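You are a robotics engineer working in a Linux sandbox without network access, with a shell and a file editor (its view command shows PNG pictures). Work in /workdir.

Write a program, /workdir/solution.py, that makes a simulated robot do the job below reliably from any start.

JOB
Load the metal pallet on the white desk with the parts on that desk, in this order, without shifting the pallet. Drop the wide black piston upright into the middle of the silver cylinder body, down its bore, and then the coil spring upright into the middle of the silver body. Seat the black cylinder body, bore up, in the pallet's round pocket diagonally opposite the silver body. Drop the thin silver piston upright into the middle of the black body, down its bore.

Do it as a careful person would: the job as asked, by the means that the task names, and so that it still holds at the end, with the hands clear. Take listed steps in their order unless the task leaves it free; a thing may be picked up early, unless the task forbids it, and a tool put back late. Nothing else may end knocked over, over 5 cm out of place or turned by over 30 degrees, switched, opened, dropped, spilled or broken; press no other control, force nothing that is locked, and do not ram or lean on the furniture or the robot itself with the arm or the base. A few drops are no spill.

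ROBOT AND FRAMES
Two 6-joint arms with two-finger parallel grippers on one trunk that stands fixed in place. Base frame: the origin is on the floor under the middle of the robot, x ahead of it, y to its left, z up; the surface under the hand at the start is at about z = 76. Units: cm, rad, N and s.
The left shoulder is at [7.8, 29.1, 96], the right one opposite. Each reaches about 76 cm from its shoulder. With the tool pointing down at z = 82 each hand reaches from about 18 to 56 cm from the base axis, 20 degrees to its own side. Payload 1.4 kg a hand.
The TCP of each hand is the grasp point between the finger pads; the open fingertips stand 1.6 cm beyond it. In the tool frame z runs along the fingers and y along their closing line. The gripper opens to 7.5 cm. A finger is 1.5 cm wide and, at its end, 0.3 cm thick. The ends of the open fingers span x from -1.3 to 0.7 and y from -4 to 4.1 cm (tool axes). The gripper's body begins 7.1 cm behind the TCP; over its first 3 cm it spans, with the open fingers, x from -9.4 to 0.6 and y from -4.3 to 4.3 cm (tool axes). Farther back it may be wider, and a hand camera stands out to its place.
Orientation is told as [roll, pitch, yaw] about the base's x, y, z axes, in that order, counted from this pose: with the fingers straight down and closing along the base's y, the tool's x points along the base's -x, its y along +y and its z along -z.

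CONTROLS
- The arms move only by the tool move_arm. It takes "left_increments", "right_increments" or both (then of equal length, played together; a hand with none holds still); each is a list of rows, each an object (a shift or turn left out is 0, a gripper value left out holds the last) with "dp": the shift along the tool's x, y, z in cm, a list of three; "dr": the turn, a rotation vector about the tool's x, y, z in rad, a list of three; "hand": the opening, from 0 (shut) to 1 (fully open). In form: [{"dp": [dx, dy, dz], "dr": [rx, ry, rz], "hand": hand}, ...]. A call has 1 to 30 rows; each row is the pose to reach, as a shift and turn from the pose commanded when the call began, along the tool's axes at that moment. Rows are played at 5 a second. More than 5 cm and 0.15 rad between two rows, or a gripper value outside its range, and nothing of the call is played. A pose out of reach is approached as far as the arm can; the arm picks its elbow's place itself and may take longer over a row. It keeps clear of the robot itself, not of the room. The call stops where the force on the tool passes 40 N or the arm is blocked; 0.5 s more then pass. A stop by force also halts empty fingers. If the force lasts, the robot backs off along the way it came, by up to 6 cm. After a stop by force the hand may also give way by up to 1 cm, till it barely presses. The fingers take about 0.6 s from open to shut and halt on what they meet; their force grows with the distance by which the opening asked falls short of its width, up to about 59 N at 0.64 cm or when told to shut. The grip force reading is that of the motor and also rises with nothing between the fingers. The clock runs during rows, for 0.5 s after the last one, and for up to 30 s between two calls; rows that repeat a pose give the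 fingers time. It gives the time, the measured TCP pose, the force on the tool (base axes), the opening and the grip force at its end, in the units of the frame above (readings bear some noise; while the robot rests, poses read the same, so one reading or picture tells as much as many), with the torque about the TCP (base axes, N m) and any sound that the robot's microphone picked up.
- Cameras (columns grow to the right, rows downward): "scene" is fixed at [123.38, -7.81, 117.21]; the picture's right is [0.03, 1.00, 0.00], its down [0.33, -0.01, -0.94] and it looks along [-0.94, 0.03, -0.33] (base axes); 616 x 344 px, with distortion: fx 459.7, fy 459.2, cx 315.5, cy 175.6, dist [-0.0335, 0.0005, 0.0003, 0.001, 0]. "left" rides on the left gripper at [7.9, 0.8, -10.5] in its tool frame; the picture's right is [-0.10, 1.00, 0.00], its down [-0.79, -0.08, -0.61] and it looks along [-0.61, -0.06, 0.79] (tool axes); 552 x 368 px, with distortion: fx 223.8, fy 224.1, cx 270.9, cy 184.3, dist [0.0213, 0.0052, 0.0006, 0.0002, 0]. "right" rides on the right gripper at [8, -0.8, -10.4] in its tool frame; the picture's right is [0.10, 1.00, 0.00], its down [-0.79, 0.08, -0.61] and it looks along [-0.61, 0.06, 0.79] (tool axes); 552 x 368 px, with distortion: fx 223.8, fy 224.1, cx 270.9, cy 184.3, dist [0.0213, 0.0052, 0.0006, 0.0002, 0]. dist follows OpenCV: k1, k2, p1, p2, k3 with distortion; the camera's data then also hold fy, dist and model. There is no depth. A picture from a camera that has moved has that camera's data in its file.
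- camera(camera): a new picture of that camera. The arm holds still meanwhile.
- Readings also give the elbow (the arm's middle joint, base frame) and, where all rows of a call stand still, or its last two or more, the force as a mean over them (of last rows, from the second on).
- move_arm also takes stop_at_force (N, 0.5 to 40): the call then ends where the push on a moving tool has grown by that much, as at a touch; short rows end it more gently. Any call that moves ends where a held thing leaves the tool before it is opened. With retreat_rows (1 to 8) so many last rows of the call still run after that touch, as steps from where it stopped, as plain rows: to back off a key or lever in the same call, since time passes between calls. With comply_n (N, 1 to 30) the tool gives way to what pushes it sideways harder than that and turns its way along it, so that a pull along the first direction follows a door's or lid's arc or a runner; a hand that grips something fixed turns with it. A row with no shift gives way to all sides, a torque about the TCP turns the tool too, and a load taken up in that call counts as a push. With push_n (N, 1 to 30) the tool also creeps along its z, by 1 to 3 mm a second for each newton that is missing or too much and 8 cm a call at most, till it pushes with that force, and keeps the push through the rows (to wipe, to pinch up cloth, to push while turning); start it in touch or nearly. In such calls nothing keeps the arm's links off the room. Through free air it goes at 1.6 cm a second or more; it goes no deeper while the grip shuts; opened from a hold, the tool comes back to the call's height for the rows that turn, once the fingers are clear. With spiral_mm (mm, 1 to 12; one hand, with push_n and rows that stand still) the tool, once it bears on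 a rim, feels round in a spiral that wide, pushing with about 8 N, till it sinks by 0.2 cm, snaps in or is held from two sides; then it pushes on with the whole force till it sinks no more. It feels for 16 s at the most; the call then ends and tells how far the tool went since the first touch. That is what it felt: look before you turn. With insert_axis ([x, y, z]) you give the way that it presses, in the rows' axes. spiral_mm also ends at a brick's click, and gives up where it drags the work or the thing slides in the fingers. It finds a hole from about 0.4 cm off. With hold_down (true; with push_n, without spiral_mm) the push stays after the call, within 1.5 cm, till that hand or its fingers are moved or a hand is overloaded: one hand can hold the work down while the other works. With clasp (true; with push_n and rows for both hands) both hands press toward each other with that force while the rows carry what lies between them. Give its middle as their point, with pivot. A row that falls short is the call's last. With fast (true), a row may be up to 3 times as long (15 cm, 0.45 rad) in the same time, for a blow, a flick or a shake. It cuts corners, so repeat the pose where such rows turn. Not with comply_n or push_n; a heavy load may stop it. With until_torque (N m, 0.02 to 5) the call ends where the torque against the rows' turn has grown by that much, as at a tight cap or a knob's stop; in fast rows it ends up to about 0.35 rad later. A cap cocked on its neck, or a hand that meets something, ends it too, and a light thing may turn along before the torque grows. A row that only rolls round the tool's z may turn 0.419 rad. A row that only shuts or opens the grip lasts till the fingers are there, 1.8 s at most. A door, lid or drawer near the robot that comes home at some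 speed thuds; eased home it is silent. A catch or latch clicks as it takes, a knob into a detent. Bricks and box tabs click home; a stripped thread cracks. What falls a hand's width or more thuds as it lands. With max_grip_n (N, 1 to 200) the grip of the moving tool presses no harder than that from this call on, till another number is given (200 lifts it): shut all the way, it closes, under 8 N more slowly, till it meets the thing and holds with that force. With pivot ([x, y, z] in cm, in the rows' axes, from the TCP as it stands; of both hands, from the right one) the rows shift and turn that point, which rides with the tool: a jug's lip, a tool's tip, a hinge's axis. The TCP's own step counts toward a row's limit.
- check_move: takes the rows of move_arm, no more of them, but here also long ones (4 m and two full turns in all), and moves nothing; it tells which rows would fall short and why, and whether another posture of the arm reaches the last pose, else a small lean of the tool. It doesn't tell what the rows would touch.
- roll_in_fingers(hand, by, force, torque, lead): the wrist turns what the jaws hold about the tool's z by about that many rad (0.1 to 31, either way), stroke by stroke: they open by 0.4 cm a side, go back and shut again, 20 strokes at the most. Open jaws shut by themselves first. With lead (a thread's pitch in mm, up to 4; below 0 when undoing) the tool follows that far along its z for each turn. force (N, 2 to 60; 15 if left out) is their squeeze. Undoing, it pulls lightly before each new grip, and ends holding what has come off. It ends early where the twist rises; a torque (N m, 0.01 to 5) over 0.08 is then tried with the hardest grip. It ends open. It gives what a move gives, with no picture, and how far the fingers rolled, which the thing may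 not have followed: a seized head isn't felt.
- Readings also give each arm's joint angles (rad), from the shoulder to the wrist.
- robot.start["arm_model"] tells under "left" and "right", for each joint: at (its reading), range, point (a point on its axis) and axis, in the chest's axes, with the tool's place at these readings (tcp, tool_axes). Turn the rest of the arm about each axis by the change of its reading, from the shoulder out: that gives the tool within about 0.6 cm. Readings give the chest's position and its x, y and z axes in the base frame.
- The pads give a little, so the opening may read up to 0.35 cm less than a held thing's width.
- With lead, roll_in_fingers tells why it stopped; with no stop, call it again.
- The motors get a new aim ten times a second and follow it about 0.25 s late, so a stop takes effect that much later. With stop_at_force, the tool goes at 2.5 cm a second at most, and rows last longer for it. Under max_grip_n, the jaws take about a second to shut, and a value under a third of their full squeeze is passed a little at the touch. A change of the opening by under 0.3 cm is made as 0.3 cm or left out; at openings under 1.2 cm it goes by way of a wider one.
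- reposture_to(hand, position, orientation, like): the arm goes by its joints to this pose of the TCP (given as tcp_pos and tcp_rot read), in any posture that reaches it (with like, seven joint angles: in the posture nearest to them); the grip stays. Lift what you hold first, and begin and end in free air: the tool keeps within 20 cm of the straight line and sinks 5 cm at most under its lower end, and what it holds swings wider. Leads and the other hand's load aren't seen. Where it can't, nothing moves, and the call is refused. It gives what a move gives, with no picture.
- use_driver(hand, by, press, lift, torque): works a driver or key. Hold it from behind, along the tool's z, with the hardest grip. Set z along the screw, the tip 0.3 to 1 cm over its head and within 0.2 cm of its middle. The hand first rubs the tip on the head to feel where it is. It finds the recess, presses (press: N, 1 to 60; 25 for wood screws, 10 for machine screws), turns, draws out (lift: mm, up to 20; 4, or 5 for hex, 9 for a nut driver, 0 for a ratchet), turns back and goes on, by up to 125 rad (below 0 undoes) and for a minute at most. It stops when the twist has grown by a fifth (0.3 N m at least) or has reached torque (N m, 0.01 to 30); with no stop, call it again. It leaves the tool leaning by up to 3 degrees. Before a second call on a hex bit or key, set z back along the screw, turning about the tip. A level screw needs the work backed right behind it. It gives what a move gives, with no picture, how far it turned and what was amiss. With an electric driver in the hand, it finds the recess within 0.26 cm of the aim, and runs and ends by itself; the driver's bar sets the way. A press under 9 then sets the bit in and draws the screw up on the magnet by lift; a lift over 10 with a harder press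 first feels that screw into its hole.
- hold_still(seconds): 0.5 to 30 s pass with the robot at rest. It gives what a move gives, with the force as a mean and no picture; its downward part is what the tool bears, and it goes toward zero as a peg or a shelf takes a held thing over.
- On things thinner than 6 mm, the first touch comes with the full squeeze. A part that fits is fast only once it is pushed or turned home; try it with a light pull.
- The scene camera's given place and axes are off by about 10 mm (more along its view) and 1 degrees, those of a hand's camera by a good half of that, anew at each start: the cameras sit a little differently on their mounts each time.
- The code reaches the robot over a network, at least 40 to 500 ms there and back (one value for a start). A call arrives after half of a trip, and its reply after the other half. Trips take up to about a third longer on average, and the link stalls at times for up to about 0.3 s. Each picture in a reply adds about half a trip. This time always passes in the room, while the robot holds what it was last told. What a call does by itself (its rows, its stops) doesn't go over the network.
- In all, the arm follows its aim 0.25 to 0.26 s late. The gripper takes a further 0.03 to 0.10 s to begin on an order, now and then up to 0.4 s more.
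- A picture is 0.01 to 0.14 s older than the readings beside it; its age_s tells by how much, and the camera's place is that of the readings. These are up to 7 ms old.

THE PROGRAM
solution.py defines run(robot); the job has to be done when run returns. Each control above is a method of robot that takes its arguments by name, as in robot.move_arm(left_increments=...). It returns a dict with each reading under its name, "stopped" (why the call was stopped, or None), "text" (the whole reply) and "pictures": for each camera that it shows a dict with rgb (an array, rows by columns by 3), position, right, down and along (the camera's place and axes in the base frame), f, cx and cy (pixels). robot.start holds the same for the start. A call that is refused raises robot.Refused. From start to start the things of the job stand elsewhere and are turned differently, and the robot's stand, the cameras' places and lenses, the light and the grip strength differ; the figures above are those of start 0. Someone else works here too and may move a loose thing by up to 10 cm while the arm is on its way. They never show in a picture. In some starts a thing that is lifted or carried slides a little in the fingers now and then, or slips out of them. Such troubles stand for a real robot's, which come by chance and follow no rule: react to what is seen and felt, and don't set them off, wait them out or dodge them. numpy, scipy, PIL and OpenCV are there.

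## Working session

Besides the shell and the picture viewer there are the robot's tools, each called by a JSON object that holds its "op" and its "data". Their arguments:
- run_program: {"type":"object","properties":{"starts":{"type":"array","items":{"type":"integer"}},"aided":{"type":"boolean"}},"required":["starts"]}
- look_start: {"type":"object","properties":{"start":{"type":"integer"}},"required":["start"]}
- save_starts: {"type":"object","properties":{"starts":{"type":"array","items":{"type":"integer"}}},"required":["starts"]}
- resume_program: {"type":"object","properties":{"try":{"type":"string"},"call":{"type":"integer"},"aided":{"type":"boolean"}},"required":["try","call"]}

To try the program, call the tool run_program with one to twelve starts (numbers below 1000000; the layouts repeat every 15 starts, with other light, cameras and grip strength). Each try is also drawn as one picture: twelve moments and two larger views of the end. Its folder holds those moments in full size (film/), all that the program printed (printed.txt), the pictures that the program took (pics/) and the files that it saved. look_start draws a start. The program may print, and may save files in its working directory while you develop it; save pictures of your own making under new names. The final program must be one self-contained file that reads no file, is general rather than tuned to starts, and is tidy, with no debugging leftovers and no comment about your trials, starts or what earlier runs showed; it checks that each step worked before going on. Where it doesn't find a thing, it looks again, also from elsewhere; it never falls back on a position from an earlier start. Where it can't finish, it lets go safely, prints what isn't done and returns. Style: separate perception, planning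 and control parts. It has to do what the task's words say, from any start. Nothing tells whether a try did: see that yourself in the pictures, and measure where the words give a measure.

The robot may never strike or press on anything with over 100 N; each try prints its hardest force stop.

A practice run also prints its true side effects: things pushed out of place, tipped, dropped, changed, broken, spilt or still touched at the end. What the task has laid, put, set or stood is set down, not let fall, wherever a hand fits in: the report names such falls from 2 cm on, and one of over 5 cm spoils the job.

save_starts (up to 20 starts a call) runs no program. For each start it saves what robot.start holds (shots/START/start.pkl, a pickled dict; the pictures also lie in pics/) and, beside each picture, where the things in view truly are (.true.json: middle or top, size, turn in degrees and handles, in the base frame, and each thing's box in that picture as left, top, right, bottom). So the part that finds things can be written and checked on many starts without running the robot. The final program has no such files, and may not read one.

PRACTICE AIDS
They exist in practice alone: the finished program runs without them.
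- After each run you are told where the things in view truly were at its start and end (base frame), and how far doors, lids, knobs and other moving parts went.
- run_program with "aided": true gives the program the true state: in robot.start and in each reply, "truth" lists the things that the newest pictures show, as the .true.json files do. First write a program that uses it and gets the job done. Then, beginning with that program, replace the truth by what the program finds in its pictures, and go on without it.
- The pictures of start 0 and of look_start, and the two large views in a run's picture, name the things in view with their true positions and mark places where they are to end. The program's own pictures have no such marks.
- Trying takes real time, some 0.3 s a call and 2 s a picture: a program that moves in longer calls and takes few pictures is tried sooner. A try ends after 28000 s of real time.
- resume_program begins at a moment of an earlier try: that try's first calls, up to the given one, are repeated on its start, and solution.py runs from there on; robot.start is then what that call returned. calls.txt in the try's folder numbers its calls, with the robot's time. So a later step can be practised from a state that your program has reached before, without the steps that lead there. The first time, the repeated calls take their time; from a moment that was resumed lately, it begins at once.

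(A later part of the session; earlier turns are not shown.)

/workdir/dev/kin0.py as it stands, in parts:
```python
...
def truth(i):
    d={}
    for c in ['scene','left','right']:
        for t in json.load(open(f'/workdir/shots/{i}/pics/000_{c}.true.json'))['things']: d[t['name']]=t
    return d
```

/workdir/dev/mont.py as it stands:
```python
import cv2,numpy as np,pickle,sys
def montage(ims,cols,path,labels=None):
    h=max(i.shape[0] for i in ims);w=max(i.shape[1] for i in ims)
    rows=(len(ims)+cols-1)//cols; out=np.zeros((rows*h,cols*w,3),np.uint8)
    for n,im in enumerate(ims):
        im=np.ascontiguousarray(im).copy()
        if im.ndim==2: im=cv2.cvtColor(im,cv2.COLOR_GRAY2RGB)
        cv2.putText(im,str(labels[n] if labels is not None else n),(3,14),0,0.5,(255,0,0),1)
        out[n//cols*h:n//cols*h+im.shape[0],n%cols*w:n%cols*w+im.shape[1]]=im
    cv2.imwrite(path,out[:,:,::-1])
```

View /workdir/view/a.png

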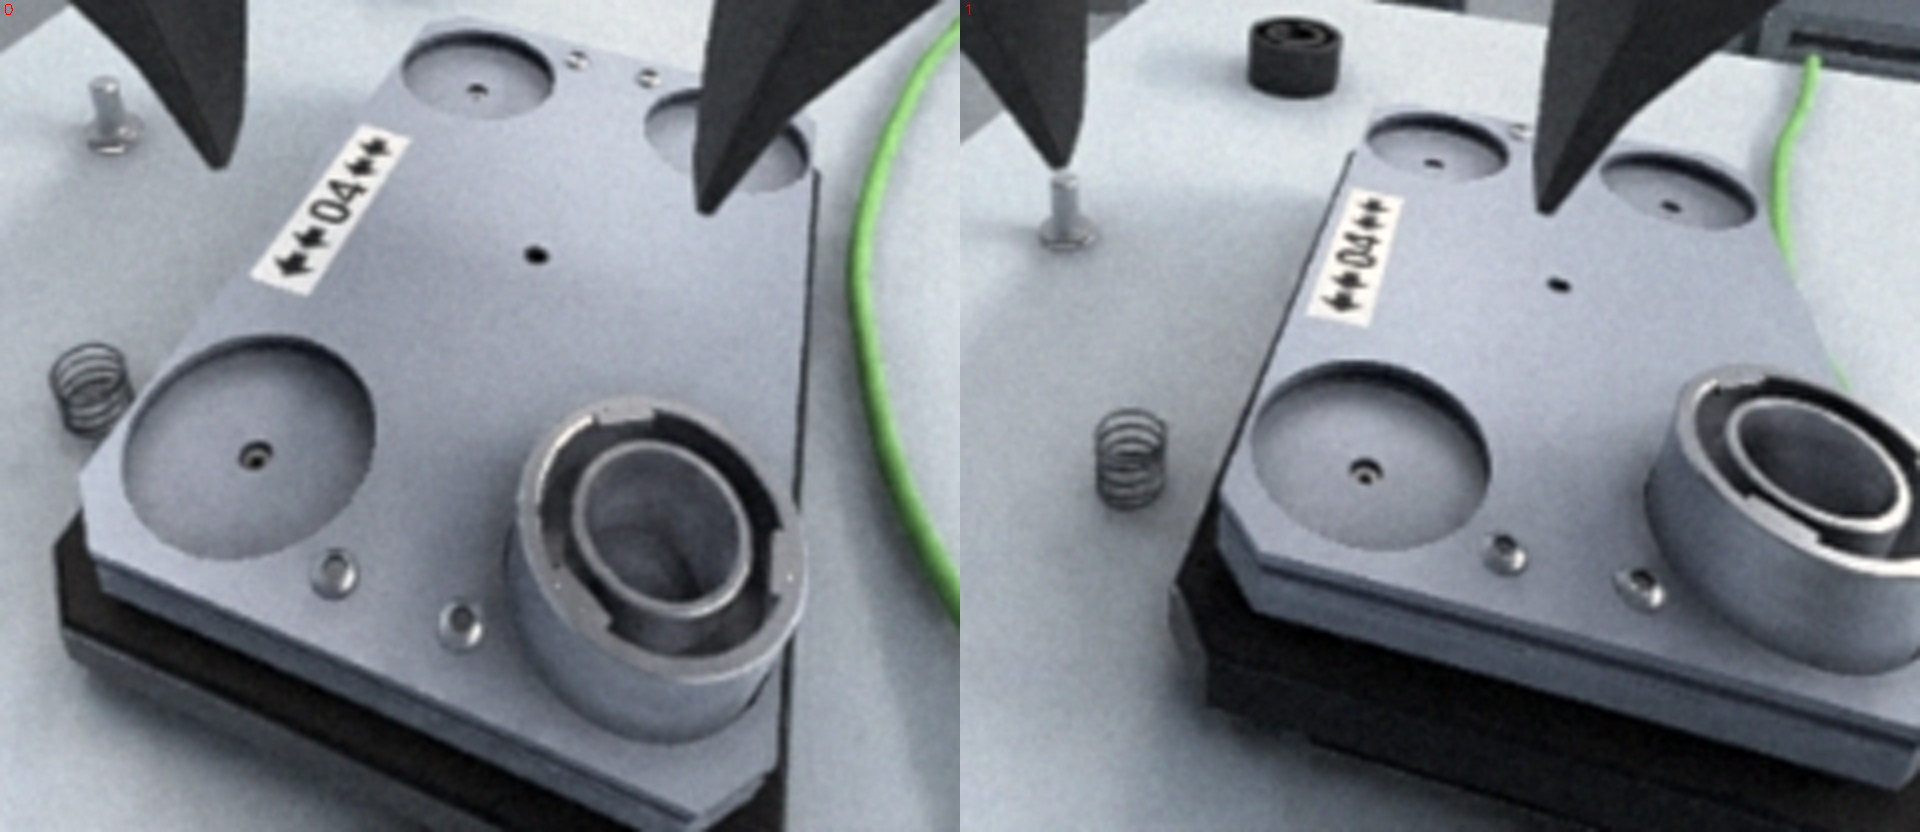

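View /workdir/view/b.png

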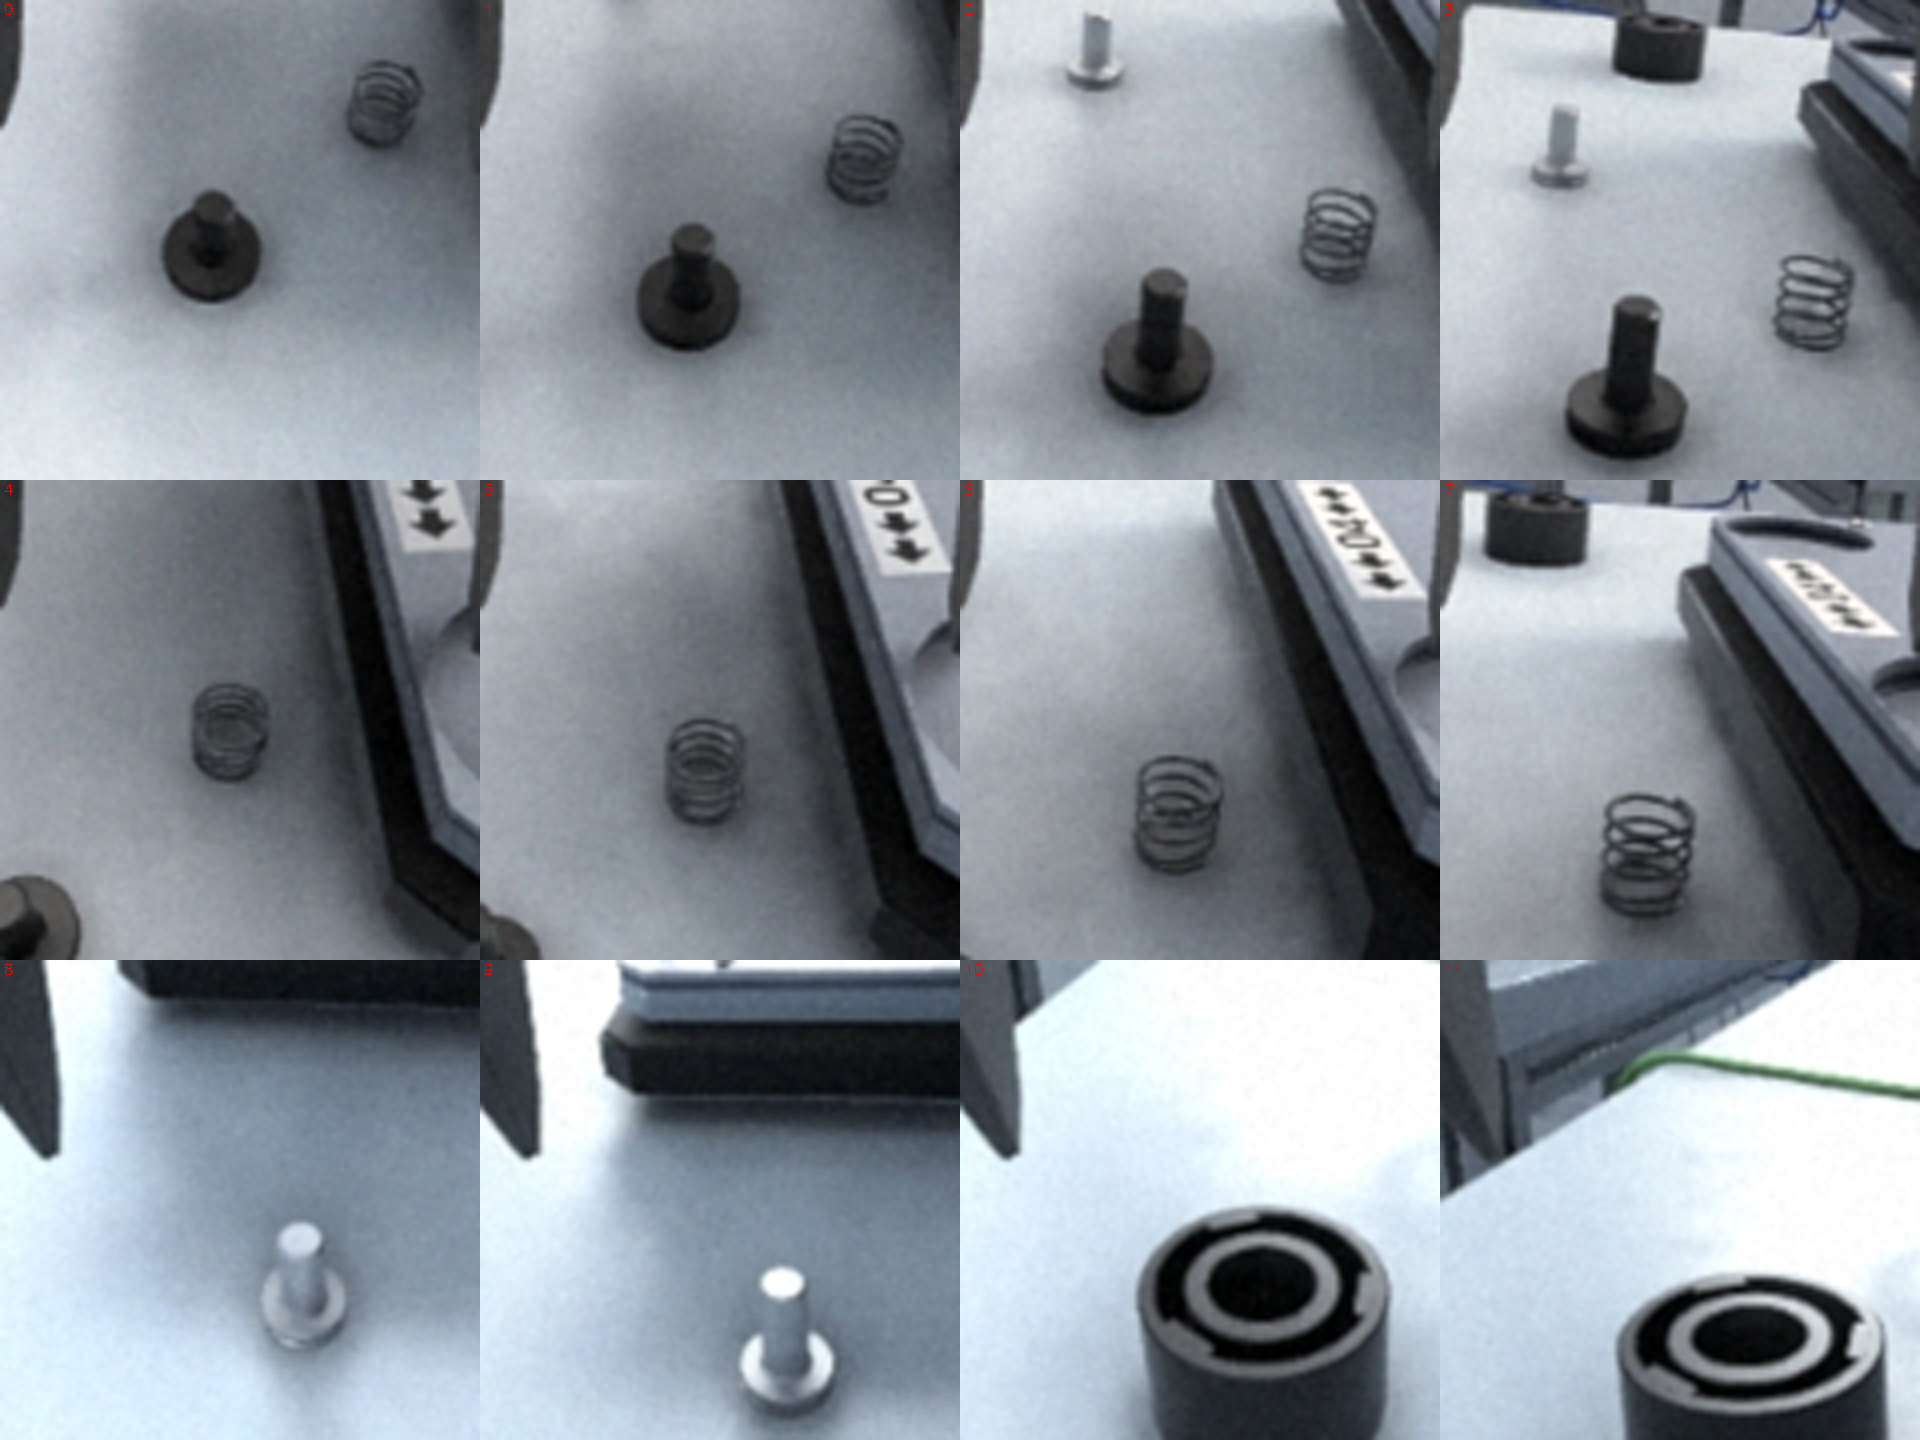

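```bash
cd /workdir/dev; cat > vis0.py <<'E'
import numpy as np, cv2, pickle
from scipy.spatial.transform import Rotation as Rot
from mont import montage
np.set_printoptions(linewidth=200,suppress=True,precision=3)
class Cam:
    def __init__(s,pic):
        s.rgb=pic['rgb']; s.R=Rot.from_matrix(np.array([pic['right'],pic['down'],pic['along']]).T).as_matrix(); s.p=np.array(pic['position'],float)
        s.K=np.array([[pic['f'],0,pic['cx']],[0,pic['fy'],pic['cy']],[0,0,1.]]); s.d=np.array(pic['dist'],float)
    def proj(s,P,R=None,p=None):
        R=s.R if R is None else R; p=s.p if p is None else p
        c=(np.asarray(P,float)-p)@R; z=np.maximum(c[...,2],1e-3); x=c[...,0]/z;y=c[...,1]/z; r=x*x+y*y
        k1,k2,p1,p2,k3=s.d; g=1+r*(k1+r*(k2+r*k3))
        return np.stack([s.K[0,0]*(x*g+2*p1*x*y+p2*(r+2*x*x))+s.K[0,2],s.K[1,1]*(y*g+p1*(r+2*y*y)+2*p2*x*y)+s.K[1,2]],-1)
def load(run):
    D=pickle.load(open(f'/workdir/runs/{run}/log.pkl','rb'))
    C=[e for e in D['log'] if e['kind']=='cam']
    for e in C: e['c']=Cam(e['r']['pictures'][e['cam']])
    return D,C
def palframe(D):
    T={t['name']:t for t in D['start']['truth']}
    c=(np.array(T['workpiece pallet']['centre'])+(np.array(T['wide-bore cylinder body']['centre'])+T['pallet 04 front right pocket']['top'])/2)/2; c[2]=76
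    return c,Rot.from_euler('z',135,degrees=True).as_matrix()
E
python3 -c "
from vis0 import *
from kin0 import truth
v=np.mean([np.array(truth(i)['wide-bore cylinder body']['centre'])-truth(i)['pallet 04 front right pocket']['top'] for i in range(15)],0)/2
print(Rot.from_euler('z',135,degrees=True).as_matrix().T@v)
D,C=load('006_start13'); c0,Rp=palframe(D)
from scipy.optimize import least_squares
c=C[5]['c']
px=lambda X,Y:[551-(160+(X+.5)/4-.5),367-(160+(Y+.5)/4-.5)]
pts=np.array([[0,0,3.8],[3.3,5.75,3.4],[3.3,-5.75,3.4],[-3.3,5.75,5.9],[-3.3,-5.75,3.8]])
uv=np.array([px(537,255),px(255,457),px(478,92),px(662,528),px(727,141)])
W=pts@Rp.T+c0
print(c.proj(W),uv)
f=lambda x:np.r_[(c.proj(W,Rot.from_rotvec(x[:3]).as_matrix()@c.R,c.p+x[3:])-uv).ravel(),x[3:]*0.5]
x=least_squares(f,np.zeros(6)).x; print(x,f(x))
c.R=Rot.from_rotvec(x[:3]).as_matrix()@c.R;c.p=c.p+x[3:]
gx,gy=np.meshgrid(np.arange(-7,7,0.02),np.arange(-10,10,0.02))
P=np.stack([gx,gy,gx*0+3.8],-1)@Rp.T+c0
m=c.proj(P).astype('f4'); im=cv2.remap(c.rgb,m[...,0],m[...,1],cv2.INTER_CUBIC)
for i in range(0,1000,50):
    im[i,::4]=(255,0,0); cv2.putText(im,str(i//50-10),(0,i),0,0.4,(255,0,0))
for i in range(0,700,50):
    im[::4,i]=(255,0,0); cv2.putText(im,str(i//50-7),(i,10),0,0.4,(255,0,0))
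cv2.imwrite('../view/a.png',im[:,:,::-1])
"
```

```text
[-3.295  5.751  0.65 ]
[[250.766 143.118]
 [318.779  91.732]
 [268.347 185.095]
 [213.065  81.583]
 [205.036 174.926]] [[257.125 143.625]
 [327.625  93.125]
 [271.875 184.375]
 [225.875  75.375]
 [209.625 172.125]]
[-0.044 -0.021  0.027  0.442  0.141  0.552] [ 0.181 -1.972  0.167 -0.134 -0.187  1.333 -0.093  0.742 -0.132 -0.029  0.221  0.07   0.276]
```

View /workdir/view/a.png

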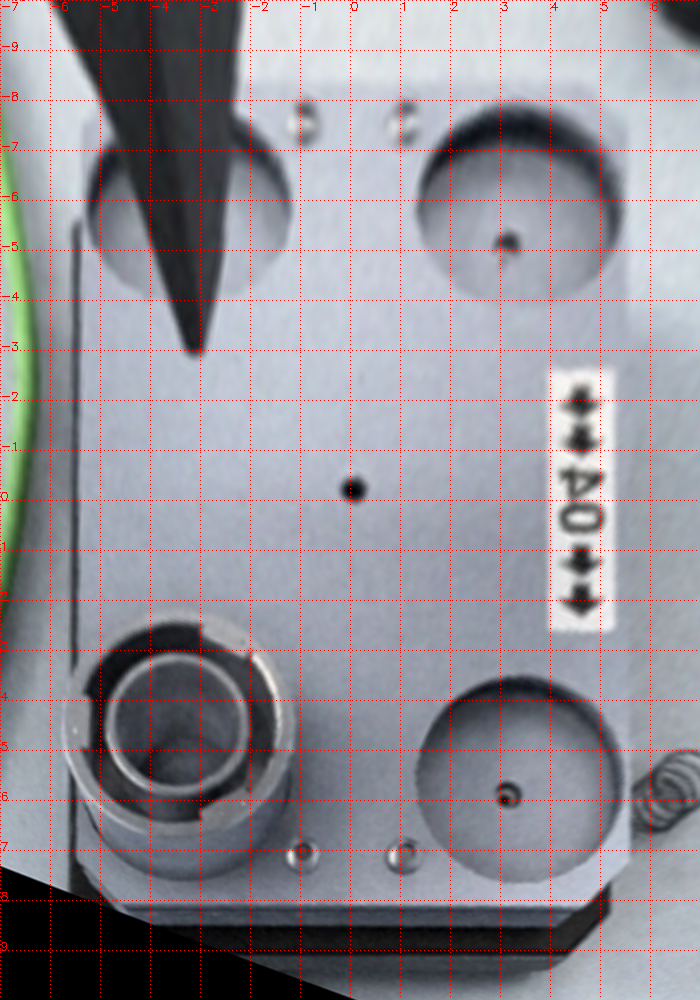

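```bash
cd /workdir/dev; cat > fit0.py <<'E'
from vis0 import *
from scipy.ndimage import map_coordinates
from scipy.spatial import ConvexHull
P0=dict(zt=3.8,a=5.5,b=8.2,ch=1.0,zb=2.6,a2=5.5,b2=8.2,ch2=1.0,A=6.1,B=8.8,CH=1.0,z2=2.4,z1=1.0,rp=2.05,lx0=4.0,lx1=5.25,ly=2.55,rh=0.25,
        ro=2.0,zo=5.9,ri=1.72,rt=1.3,rb=1.1,zi=5.7,rs=2.0)
def circle(c,r,n):
    t=(np.arange(n)+.5)*2*np.pi/n; u=np.c_[np.cos(t),np.sin(t),0*t]
    return np.array(c)+r*u,np.c_[-u[:,1],u[:,0],u[:,2]]
def octa(a,b,ch,z): return np.array([[a,-b+ch,z],[a,b-ch,z],[a-ch,b,z],[-a+ch,b,z],[-a,b-ch,z],[-a,-b+ch,z],[-a+ch,-b,z],[a-ch,-b,z]])
def poly(V,ns):
    P=[];T=[]
    for i,n in enumerate(ns):
        a,b=V[i],V[(i+1)%len(V)]; t=(np.arange(n)+1)/(n+1); P.append(a+t[:,None]*(b-a)); T.append(np.tile((b-a)/np.linalg.norm(b-a),(n,1)))
    return np.vstack(P),np.vstack(T)
def sides(c,r,z0,z1,eye,n):
    d=eye[:2]-c[:2]; L=np.linalg.norm(d); a=np.arctan2(d[1],d[0]); h=np.arccos(min(1,r/L)); P=[];T=[]
    for s in (1,-1):
        z=z0+(z1-z0)*(np.arange(n)+1)/(n+1); P.append(np.c_[np.full(n,c[0]+r*np.cos(a+s*h)),np.full(n,c[1]+r*np.sin(a+s*h)),z]); T.append(np.tile([0,0,s*1.],(n,1)))
    return np.vstack(P),np.vstack(T)
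NS=[24,2,16,2]*2
S=np.array([-3.3,5.75,0])
def model(p,eye):
    F={}
    F['top']=poly(octa(p['a'],p['b'],p['ch'],p['zt']),NS)
    F['bot']=poly(octa(p['a2'],p['b2'],p['ch2'],p['zb']),NS)
    F['btop']=poly(octa(p['A'],p['B'],p['CH'],p['z2']),NS)
    F['bbot']=poly(octa(p['A'],p['B'],p['CH'],p['z1']),NS)
    for i,(x,y) in enumerate([(3.3,5.75),(3.3,-5.75),(-3.3,-5.75)]): F['pk%d'%i]=circle([x,y,p['zt']],p['rp'],36)
    z=p['zt']; F['label']=poly(np.array([[p['lx1'],-p['ly'],z],[p['lx1'],p['ly'],z],[p['lx0'],p['ly'],z],[p['lx0'],-p['ly'],z]]),[12,3,12,3])
    F['hole']=circle([0,0,z],p['rh'],10)
    F['ro']=circle(S+[0,0,p['zo']],p['ro'],36);F['ri']=circle(S+[0,0,p['zo']],p['ri'],36)
    F['rt']=circle(S+[0,0,p['zi']],p['rt'],30);F['rb']=circle(S+[0,0,p['zi']],p['rb'],30)
    F['rs']=sides(S,p['rs'],p['zt'],p['zo'],eye,6)
    return np.vstack([f[0] for f in F.values()]),np.vstack([f[1] for f in F.values()]),np.concatenate([[k]*len(f[0]) for k,f in F.items()])
def hidden(P,eye,V):
    E=ConvexHull(V).equations; num=-(E[:,:3]@eye+E[:,3]+0.03); den=(P-eye)@E[:,:3].T
    with np.errstate(all='ignore'): t=num/den
    t0=np.where(den<0,t,0).max(1); t1=np.where(den>0,t,1).min(1)
    return (t0<t1)&~((den==0)&(num<0)).any(1)&(t0<1)
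def visible(p,P,N,eye):
    plate=np.vstack([octa(p['a'],p['b'],p['ch'],z) for z in(p['zt'],p['zb'])]); base=np.vstack([octa(p['A'],p['B'],p['CH'],z) for z in(p['z1'],p['z2'])])
    body=np.vstack([circle(S+[0,0,z],2.0,24)[0] for z in (3.4,5.9)])
    return ~hidden(P,eye,plate)&~hidden(P,eye,base)&(~hidden(P,eye,body)|np.isin(N,['ro','ri','rt','rb','rs']))
def gripmask(C,side):
    ims=[cv2.cvtColor(e['c'].rgb,cv2.COLOR_RGB2GRAY) for e in C if e['cam']==side and e['tag']!='open' and e['tag']!='finger']
    m=(cv2.GaussianBlur(np.percentile(ims,85,axis=0),(0,0),1)<105).astype('u1'); m[:140]=0
    return cv2.dilate(m,np.ones((7,7)))>0
def measure(g,uv,n,rng):
    s=np.arange(-rng-1,rng+1.01,0.25); t=np.c_[-n[:,1],n[:,0]]
    pr=0
    for o in (-1,0,1):
        xy=(uv+o*t)[:,None]+s[None,:,None]*n[:,None]; pr=pr+map_coordinates(g,[xy[...,1],xy[...,0]],order=1,mode='nearest')/3
    d=pr[:,4:]-pr[:,:-4]; s=s[2:-2]; a=np.abs(d)
    pk=(a[:,1:-1]>=a[:,:-2])&(a[:,1:-1]>a[:,2:]); sc=np.where(pk,np.sqrt(a[:,1:-1])*np.exp(-0.5*(s[1:-1]/rng*1.5)**2),0)
    k=sc.argmax(1)+1; i=np.arange(len(k)); y0,y1,y2=a[i,k-1],a[i,k],a[i,k+1]
    off=s[k]+0.25*0.5*(y0-y2)/np.minimum(y0-2*y1+y2,-1e-9)
    return off,np.where(sc.max(1)>0,d[i,k],0)
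class View:
    def __init__(s,e,D,mask):
        s.e=e; c=e['c']; s.c=c; c0,Rp=palframe(D); s.c0,s.Rp=c0,Rp; s.R=Rp.T@c.R; s.p=Rp.T@(c.p-c0); s.R0=s.R.copy();s.p0=s.p.copy()
        s.g=cv2.GaussianBlur(c.rgb.astype('f4').mean(2),(0,0),0.6); s.mask=mask
    def pts(s,p):
        P,T,N=model(p,s.p); uv=s.c.proj(P,s.R,s.p); t=s.c.proj(P+0.01*T,s.R,s.p)-uv; t/=np.linalg.norm(t,axis=1)[:,None]
        H,W=s.g.shape; v=visible(p,P,N,s.p)&(uv[:,0]>4)&(uv[:,0]<W-5)&(uv[:,1]>4)&(uv[:,1]<H-5)
        v[v]&=~s.mask[uv[v,1].astype(int),uv[v,0].astype(int)]
        return P,N,uv,np.c_[-t[:,1],t[:,0]],v
    def coarse(s,p):
        gx=cv2.Sobel(cv2.GaussianBlur(s.g,(0,0),1),cv2.CV_32F,1,0)/8; gy=cv2.Sobel(cv2.GaussianBlur(s.g,(0,0),1),cv2.CV_32F,0,1)/8
        m=np.sqrt(gx*gx+gy*gy)+4; gx/=m;gy/=m; best=(-1,); R=s.R.copy();p0=s.p.copy()
        for roll in np.arange(-0.08,0.081,0.02):
          for dz in (-1,0,1):
            s.R=R@Rot.from_rotvec([0,0,roll]).as_matrix(); s.p=p0+[0,0,dz]; P,N,uv,n,v=s.pts(p); uv=uv[v];n=n[v]
            o=np.stack(np.meshgrid(np.arange(-24,25,1.5),np.arange(-24,25,1.5)),-1).reshape(-1,2)
            xy=(uv[None]+o[:,None]).astype('f4')
            sc=((cv2.remap(gx,xy[...,0],xy[...,1],1)*n[:,0]+cv2.remap(gy,xy[...,0],xy[...,1],1)*n[:,1])**2).mean(1)
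            if sc.max()>best[0]: best=(sc.max(),s.R,s.p,P[v],uv+o[sc.argmax()])
        _,s.R,s.p,P,uv=best
        for it in range(3):
            J=s.jac(P)[:,:,:3].reshape(-1,3); x=np.linalg.lstsq(J,(uv-s.c.proj(P,s.R,s.p)).ravel(),rcond=None)[0]; s.step(np.r_[x,0,0,0])
    def jac(s,P):
        b=s.c.proj(P,s.R,s.p); return np.stack([(s.c.proj(P,Rot.from_rotvec(d[:3]).as_matrix()@s.R,s.p+d[3:])-b)/1e-5 for d in np.eye(6)*1e-5],-1)
    def step(s,x): s.R=Rot.from_rotvec(x[:3]).as_matrix()@s.R; s.p=s.p+x[3:]
    def lin(s,p,rng,free=()):
        P,N,uv,n,v=s.pts(p); off,mag=measure(s.g,uv[v],n[v],rng); J=np.einsum('ij,ijk->ik',n[v],s.jac(P[v]))
        w=np.minimum(np.abs(mag)/15,1)**2*(np.abs(mag)>3)
        Jd=np.array([((s.c.proj(model({**p,k:p[k]+1e-4},s.p)[0][v],s.R,s.p)-uv[v])*n[v]).sum(1)/1e-4 for k in free]).T
        s.dbg=(uv[v],n[v],off,mag,N[v]); return J,off,w,Jd
    def refine(s,p,rs=(5,4,3,2,2)):
        for rng in rs:
            J,off,w,_=s.lin(p,rng); x=np.zeros(6)
            for it in range(6):
                ww=w/(1+((off-J@x)/(0.2*rng))**2); x=np.linalg.solve((J.T*ww)@J+np.diag([10]*3+[.1]*3),J.T@(ww*off))
            s.step(x)
        s.rms=np.sqrt((ww*(off-J@x)**2).sum()/ww.sum()); s.inl=ww.sum()/len(ww)
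    def draw(s,p,f=3):
        P,N,uv,n,v=s.pts(p); x0,y0=np.maximum(uv[v].min(0)-10,0).astype(int); x1,y1=(uv[v].max(0)+10).astype(int)
        im=cv2.resize(s.c.rgb[y0:y1,x0:x1],None,fx=f,fy=f,interpolation=cv2.INTER_CUBIC)
        for a in uv[v]: cv2.circle(im,tuple(int(round(16*((k-o+.5)*f-.5))) for k,o in zip(a,(x0,y0))),16,(255,0,0),-1,cv2.LINE_AA,4)
        return im[::-1,::-1]
def joint(V,p,free,its=6,rng=2):
    for it in range(its):
        H=np.eye(len(free))*30;g=np.zeros(len(free))
        for v in V:
            J,off,w,Jd=v.lin(p,rng,free); w=w/(1+(off/(0.25*rng))**2); A=(J.T*w)@J+np.diag([10]*3+[.1]*3); B=(J.T*w)@Jd; K=np.linalg.solve(A,B)
            H+=(Jd.T*w)@Jd-B.T@K; g+=Jd.T@(w*off)-K.T@(J.T@(w*off))
        d=np.linalg.solve(H,g)*1.5
        for k,x in zip(free,d): p[k]+=x
        for v in V: v.refine(p,(rng,))
    print({k:round(float(x),3) for k,x in p.items()}, np.mean([v.rms for v in V]), np.mean([v.inl for v in V]))
E
cat > f1.py <<'E'
from fit0 import *
D,C=load('006_start13'); M={s:gripmask(C,s) for s in('left','right')}
V=[View(e,D,M[e['cam']]) for e in C if e['tag']=='pallet']; p=dict(P0)
for v in V: v.coarse(p); v.refine(p); print(round(v.rms,2),round(v.inl,2),np.degrees(Rot.from_matrix(v.R@v.R0.T).as_rotvec()).round(1),(v.p-v.p0).round(2))
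free=[k for k in p if k not in('zo',)]
joint(V,p,free,5,4); joint(V,p,free,6,2)
pickle.dump(p,open('dims.pkl','wb'))
montage([V[i].draw(p,4) for i in (2,7,10,20)],2,'../view/a.png')
E
time python3 f1.py
```

```text
0.41 0.4 [0.9 3.2 0.9] [-0.32 -0.26  0.65]
0.43 0.38 [0.6 3.2 1.4] [-0.11 -0.25  0.48]
0.39 0.41 [0.7 3.3 0.4] [-0.19  0.26 -0.11]
0.39 0.45 [1.6 3.6 1.1] [ 0.62  0.18 -0.19]
0.4 0.41 [1.5 3.9 0.3] [ 0.44  0.06 -0.41]
0.4 0.43 [1.1 2.9 0.6] [-0.06  0.18  0.26]
0.44 0.38 [2.1 3.4 0.4] [ 0.47 -0.15 -0.35]
0.44 0.33 [1.1 1.9 0.5] [-0.04  0.5  -0.25]
0.4 0.44 [1.1 3.2 1.2] [-0.17 -0.31  0.67]
0.4 0.42 [1.5 3.  0.9] [-0.05  0.07  0.51]
0.46 0.36 [0.9 3.3 1. ] [-0.42  0.11  0.44]
0.4 0.45 [1.8 3.5 0.8] [0.56 0.19 0.01]
0.38 0.44 [0.5 3.  1.8] [-0.17 -0.45  0.49]
0.41 0.42 [1.6 3.5 0.8] [ 0.51  0.29 -0.11]
0.39 0.48 [1.8 3.6 0.8] [ 0.56  0.06 -0.28]
0.41 0.44 [2.1 2.8 0.4] [0.06 0.08 0.44]
0.38 0.37 [-2.   1.4  1.8] [-0.46  0.1  -0.77]
0.48 0.28 [-0.3  1.   1.9] [-0.23 -0.11 -0.16]
0.52 0.23 [-1.5 -0.2  1.2] [-0.24  0.24  0.39]
0.42 0.38 [-0.7  1.2  2.3] [-0.68 -0.   -0.39]
0.39 0.42 [-1.4  1.   2.6] [-0.32  0.38 -0.31]
0.49 0.29 [-0.2 -0.2  1.9] [-0.44 -0.32  0.27]
0.37 0.42 [-1.2  1.2  2.2] [-0.65 -0.04 -0.52]
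0.43 0.33 [-1.7  1.   2.9] [-0.53  0.11 -0.34]
0.4 0.36 [-1.5  1.3  2.4] [-0.52 -0.08 -0.6 ]
0.37 0.45 [-1.2  1.2  1.9] [-0.43  0.62 -0.52]
0.45 0.3 [-0.7  0.   1.8] [-0.05 -0.03  0.45]
0.5 0.27 [-0.2  0.9  1.9] [-0.14 -0.11 -0.13]
0.51 0.29 [-0.   1.1  1.2] [-0.04 -0.54 -0.05]
0.51 0.29 [1.3 1.2 0.6] [-0.29 -0.39 -0.27]
0.47 0.28 [0.1 1.1 1.1] [ 0.18 -0.05  0.05]
0.42 0.39 [-1.7  1.   2.1] [-0.62 -0.18 -0.35]
{'zt': 4.068, 'a': 5.443, 'b': 8.25, 'ch': 0.91, 'zb': 2.779, 'a2': 5.45, 'b2': 8.241, 'ch2': 0.9, 'A': 6.034, 'B': 8.749, 'CH': 0.98, 'z2': 2.258, 'z1': 1.057, 'rp': 2.045, 'lx0': 3.835, 'lx1': 5.15, 'ly': 2.387, 'rh': 0.219, 'ro': 1.777, 'zo': 5.9, 'ri': 1.683, 'rt': 1.247, 'rb': 1.091, 'zi': 5.959, 'rs': 1.982} 0.4808838118837391 0.6423647895145943
{'zt': 4.06, 'a': 5.46, 'b': 8.26, 'ch': 0.912, 'zb': 2.747, 'a2': 5.453, 'b2': 8.241, 'ch2': 0.898, 'A': 6.055, 'B': 8.752, 'CH': 0.991, 'z2': 2.234, 'z1': 1.044, 'rp': 2.043, 'lx0': 3.82, 'lx1': 5.145, 'ly': 2.409, 'rh': 0.22, 'ro': 1.69, 'zo': 5.9, 'ri': 1.69, 'rt': 1.247, 'rb': 1.038, 'zi': 5.884, 'rs': 1.991} 0.269220405916977 0.579293226933651
real	0m54.575s
user	0m54.935s
sys	0m1.717s
```

View /workdir/view/a.png

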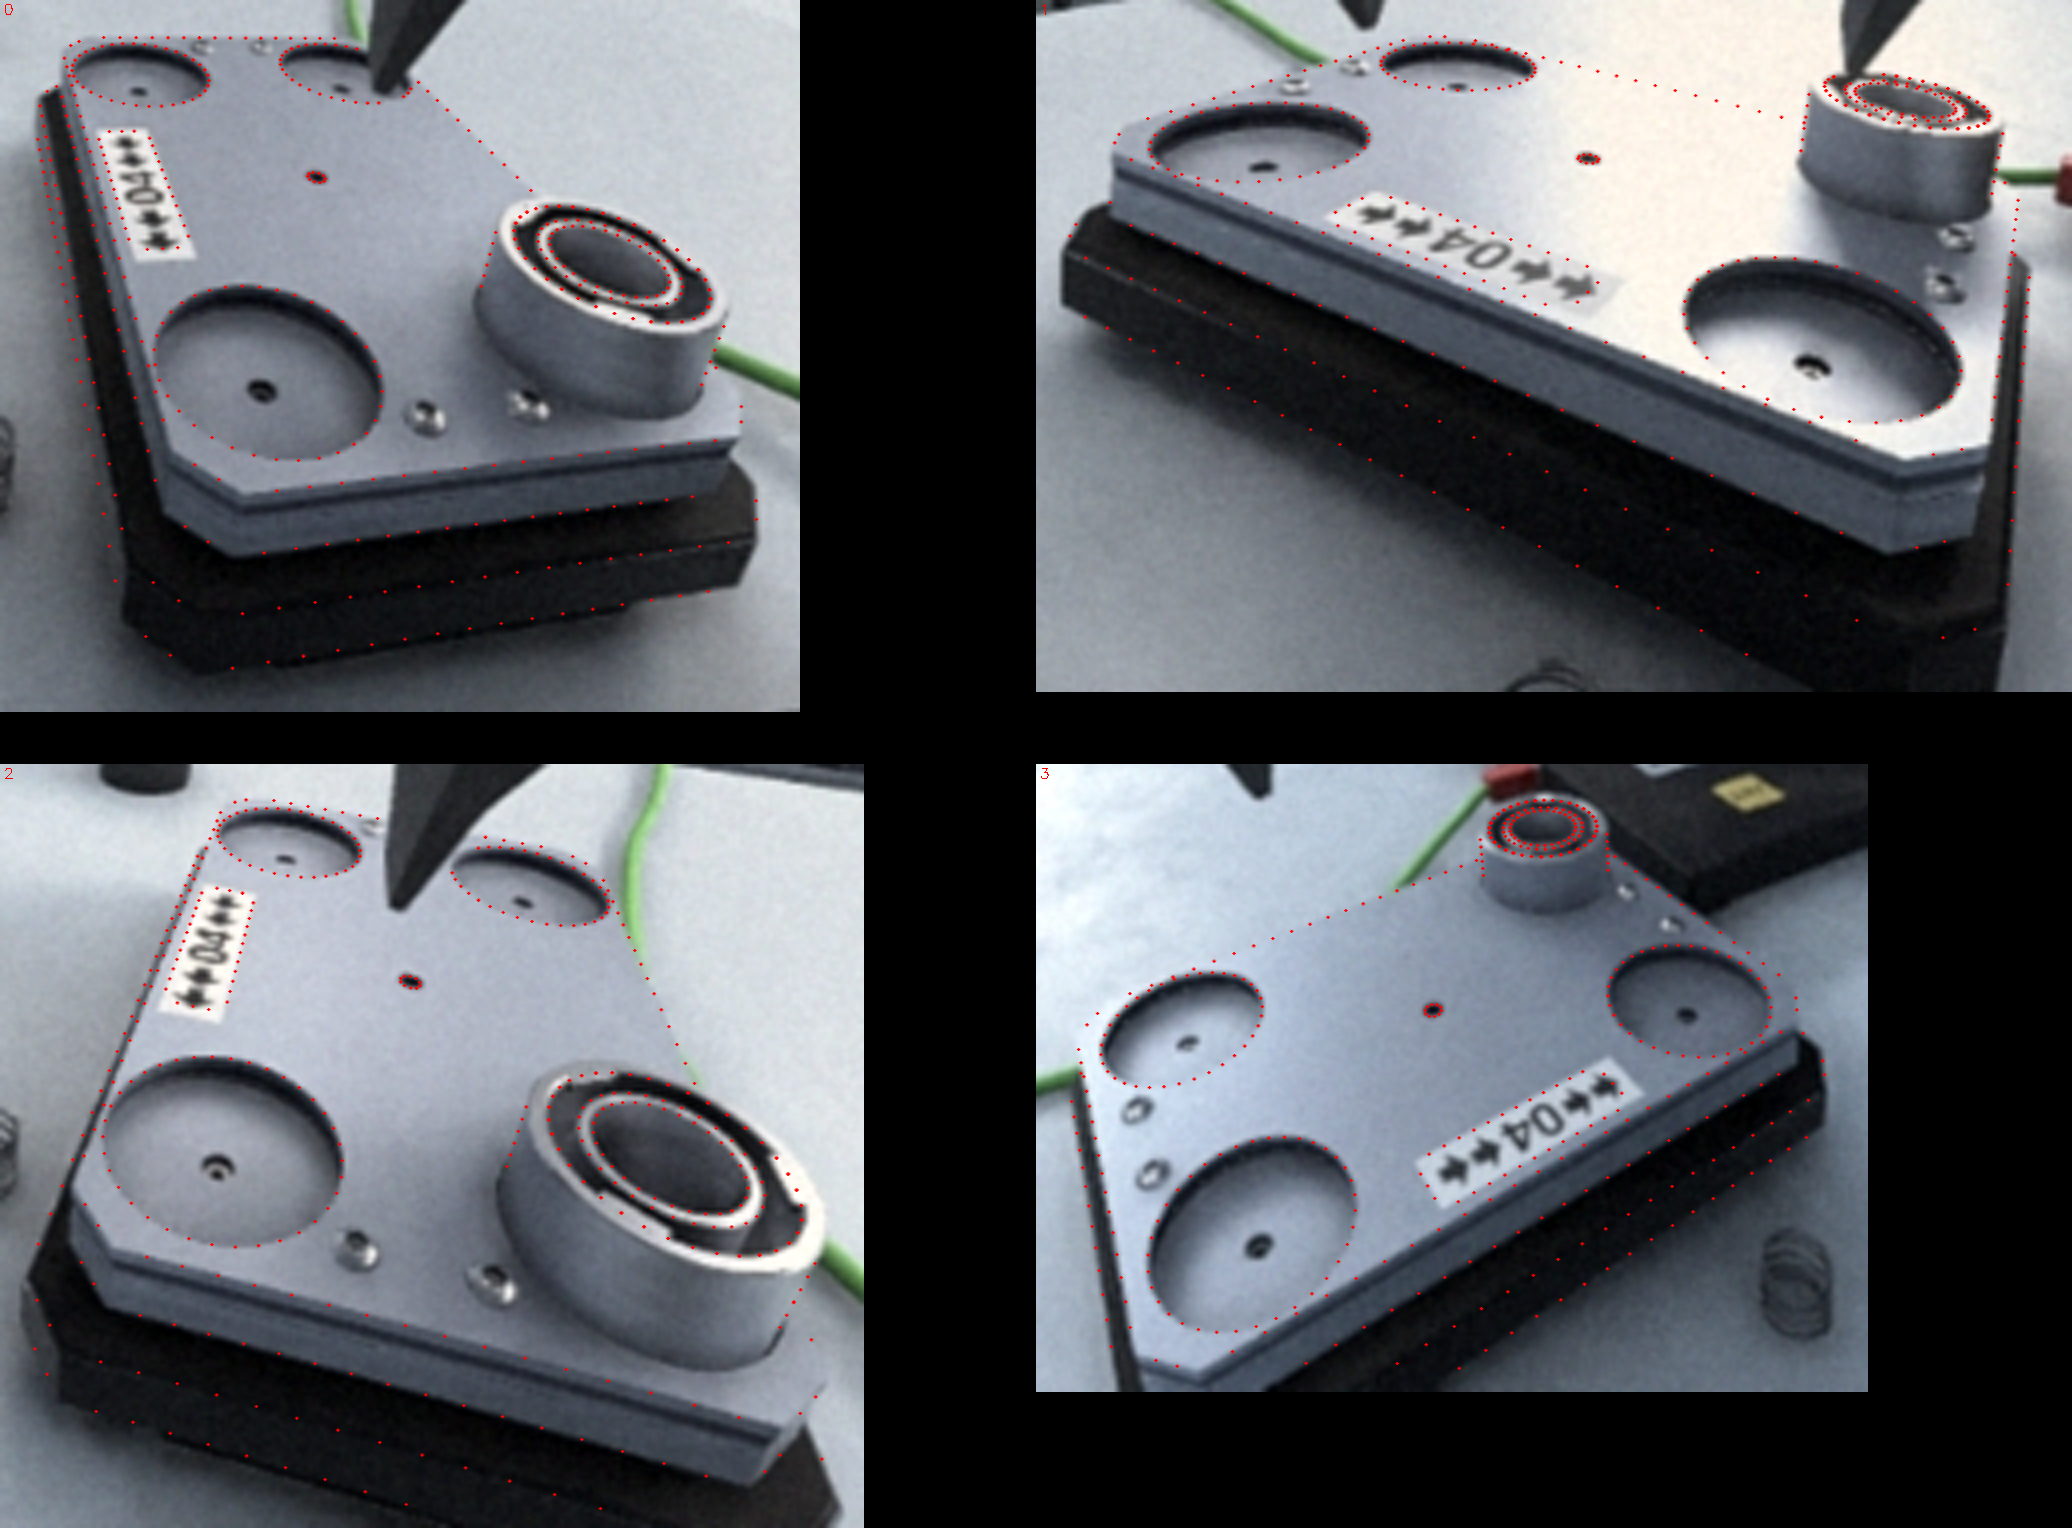

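```bash
cd /workdir/dev; cat > f2.py <<'E'
from fit0 import *
p=pickle.load(open('dims.pkl','rb')); p.update(ro=2.0,ly=2.65,ri=1.72,zi=5.9,lx1=5.2)
V=[]
for run in ('006_start13','006_start5'):
    D,C=load(run); M={s:gripmask(C,s) for s in('left','right')}
    for e in C:
        if e['tag']=='pallet':
            v=View(e,D,M[e['cam']]); v.run=run; v.coarse(p); v.refine(p); V.append(v)
free=[k for k in p if k not in('zo',)]
joint(V,p,free,6,1.5)
pickle.dump(p,open('dims2.pkl','wb'))
pickle.dump([dict(run=v.run,side=v.e['cam'],state=v.e['state'],R=v.Rp@v.R,p=v.Rp@v.p+v.c0,R0=v.c.R,p0=v.c.p,rms=v.rms,inl=v.inl) for v in V],open('poses.pkl','wb'))
rows=[]
for v in V:
    v.lin(p,1.5); uv,n,off,mag,N=v.dbg; P,_,_,_,vis=v.pts(p); P=P[vis]; T=model(p,v.p)[1][vis]
    out=np.c_[T[:,1],-T[:,0]]; near=(out*(v.p[:2]-P[:,:2])).sum(1)>0
    rows+=list(zip(N,near,off,mag))
for k in sorted(set(r[0] for r in rows)):
    for near in (True,False):
        a=np.array([r[2:] for r in rows if r[0]==k and r[1]==near])
        if len(a)==0: continue
        g=a[np.abs(a[:,1])>6]; s=''
        for sg in (1,-1):
            h=g[g[:,1]*sg>0]
            if len(h): s+=' | %+d frac %.2f mag %3.0f off %5.2f mad %.2f'%(sg,len(h)/len(a),np.median(np.abs(h[:,1])),np.median(h[:,0]),1.48*np.median(np.abs(h[:,0]-np.median(h[:,0]))))
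        print(k.ljust(6),'near' if near else 'far ',str(len(a)).ljust(5),s)
E
time python3 f2.py
```

```text
{'zt': 4.072, 'a': 5.463, 'b': 8.26, 'ch': 0.913, 'zb': 2.764, 'a2': 5.459, 'b2': 8.245, 'ch2': 0.905, 'A': 6.056, 'B': 8.758, 'CH': 0.994, 'z2': 2.236, 'z1': 1.047, 'rp': 2.044, 'lx0': 3.824, 'lx1': 5.147, 'ly': 2.782, 'rh': 0.219, 'ro': 1.964, 'zo': 5.9, 'ri': 1.702, 'rt': 1.251, 'rb': 1.035, 'zi': 5.872, 'rs': 1.997} 0.2592960467712616 0.4635333126014457
bbot   near 1497   | +1 frac 0.76 mag  12 off  0.09 mad 0.46 | -1 frac 0.02 mag   7 off -0.14 mad 0.20
bbot   far  39     | +1 frac 1.00 mag  41 off  0.26 mad 0.39
bot    near 1735   | +1 frac 0.02 mag  13 off -0.39 mad 0.39 | -1 frac 0.95 mag  31 off  0.00 mad 0.13
bot    far  48     | -1 frac 1.00 mag  62 off  0.19 mad 0.13
btop   near 1593   | +1 frac 0.49 mag  23 off -0.04 mad 0.50 | -1 frac 0.02 mag  11 off -0.15 mad 1.67
btop   far  727    | +1 frac 0.76 mag  47 off -0.05 mad 0.23 | -1 frac 0.18 mag  17 off -0.27 mad 0.52
hole   near 319    | +1 frac 0.87 mag  50 off -0.13 mad 0.19 | -1 frac 0.01 mag  39 off  0.34 mad 0.17
hole   far  321    | +1 frac 0.83 mag  51 off  0.18 mad 0.25 | -1 frac 0.07 mag  43 off -0.77 mad 0.54
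label  near 874    | +1 frac 0.02 mag  23 off -1.30 mad 0.80 | -1 frac 0.80 mag  28 off -0.07 mad 0.24
label  far  971    | +1 frac 0.14 mag  28 off -1.20 mad 0.64 | -1 frac 0.62 mag  25 off  0.16 mad 0.24
pk0    near 972    | +1 frac 0.78 mag  21 off  0.04 mad 0.24 | -1 frac 0.09 mag  39 off  1.18 mad 0.49
pk0    far  1228   | +1 frac 0.91 mag  47 off -0.01 mad 0.19 | -1 frac 0.04 mag  14 off -0.09 mad 1.21
pk1    near 1008   | +1 frac 0.68 mag  17 off -0.04 mad 0.26 | -1 frac 0.12 mag  42 off  1.14 mad 0.61
pk1    far  1163   | +1 frac 0.87 mag  58 off -0.03 mad 0.16 | -1 frac 0.05 mag  16 off -0.49 mad 1.22
pk2    near 1011   | +1 frac 0.65 mag  21 off -0.11 mad 0.24 | -1 frac 0.02 mag  13 off  1.32 mad 0.30
pk2    far  1094   | +1 frac 0.89 mag  66 off -0.03 mad 0.18 | -1 frac 0.06 mag  19 off -0.41 mad 1.27
rb     near 825    | +1 frac 0.87 mag  47 off -0.11 mad 0.45 | -1 frac 0.09 mag  23 off  0.29 mad 0.53
rb     far  887    | +1 frac 0.80 mag  33 off -0.15 mad 0.44 | -1 frac 0.16 mag  24 off  0.84 mad 0.47
ri     near 972    | +1 frac 0.73 mag  49 off -0.18 mad 0.42 | -1 frac 0.15 mag  32 off  0.87 mad 0.52
ri     far  1100   | +1 frac 0.88 mag  59 off -0.01 mad 0.44 | -1 frac 0.06 mag  32 off -0.16 mad 1.09
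ro     near 967    | +1 frac 0.08 mag  25 off -0.66 mad 0.77 | -1 frac 0.84 mag  35 off  0.10 mad 0.48
ro     far  1111   | +1 frac 0.45 mag  52 off -0.79 mad 0.87 | -1 frac 0.32 mag  24 off  0.19 mad 0.51
rs     far  717    | +1 frac 0.63 mag  31 off  0.06 mad 0.41 | -1 frac 0.25 mag  20 off -0.25 mad 0.61
rt     near 820    | +1 frac 0.21 mag  35 off -0.19 mad 1.16 | -1 frac 0.75 mag  46 off  0.06 mad 0.27
rt     far  893    | +1 frac 0.14 mag  31 off  0.13 mad 1.11 | -1 frac 0.84 mag  45 off  0.03 mad 0.26
top    near 1800   | +1 frac 0.03 mag  17 off  0.34 mad 0.87 | -1 frac 0.93 mag  41 off  0.03 mad 0.19
top    far  2983   | +1 frac 0.37 mag  20 off -0.06 mad 0.38 | -1 frac 0.28 mag  29 off  0.00 mad 0.34
real	1m28.168s
user	1m31.045s
sys	0m2.951s
```

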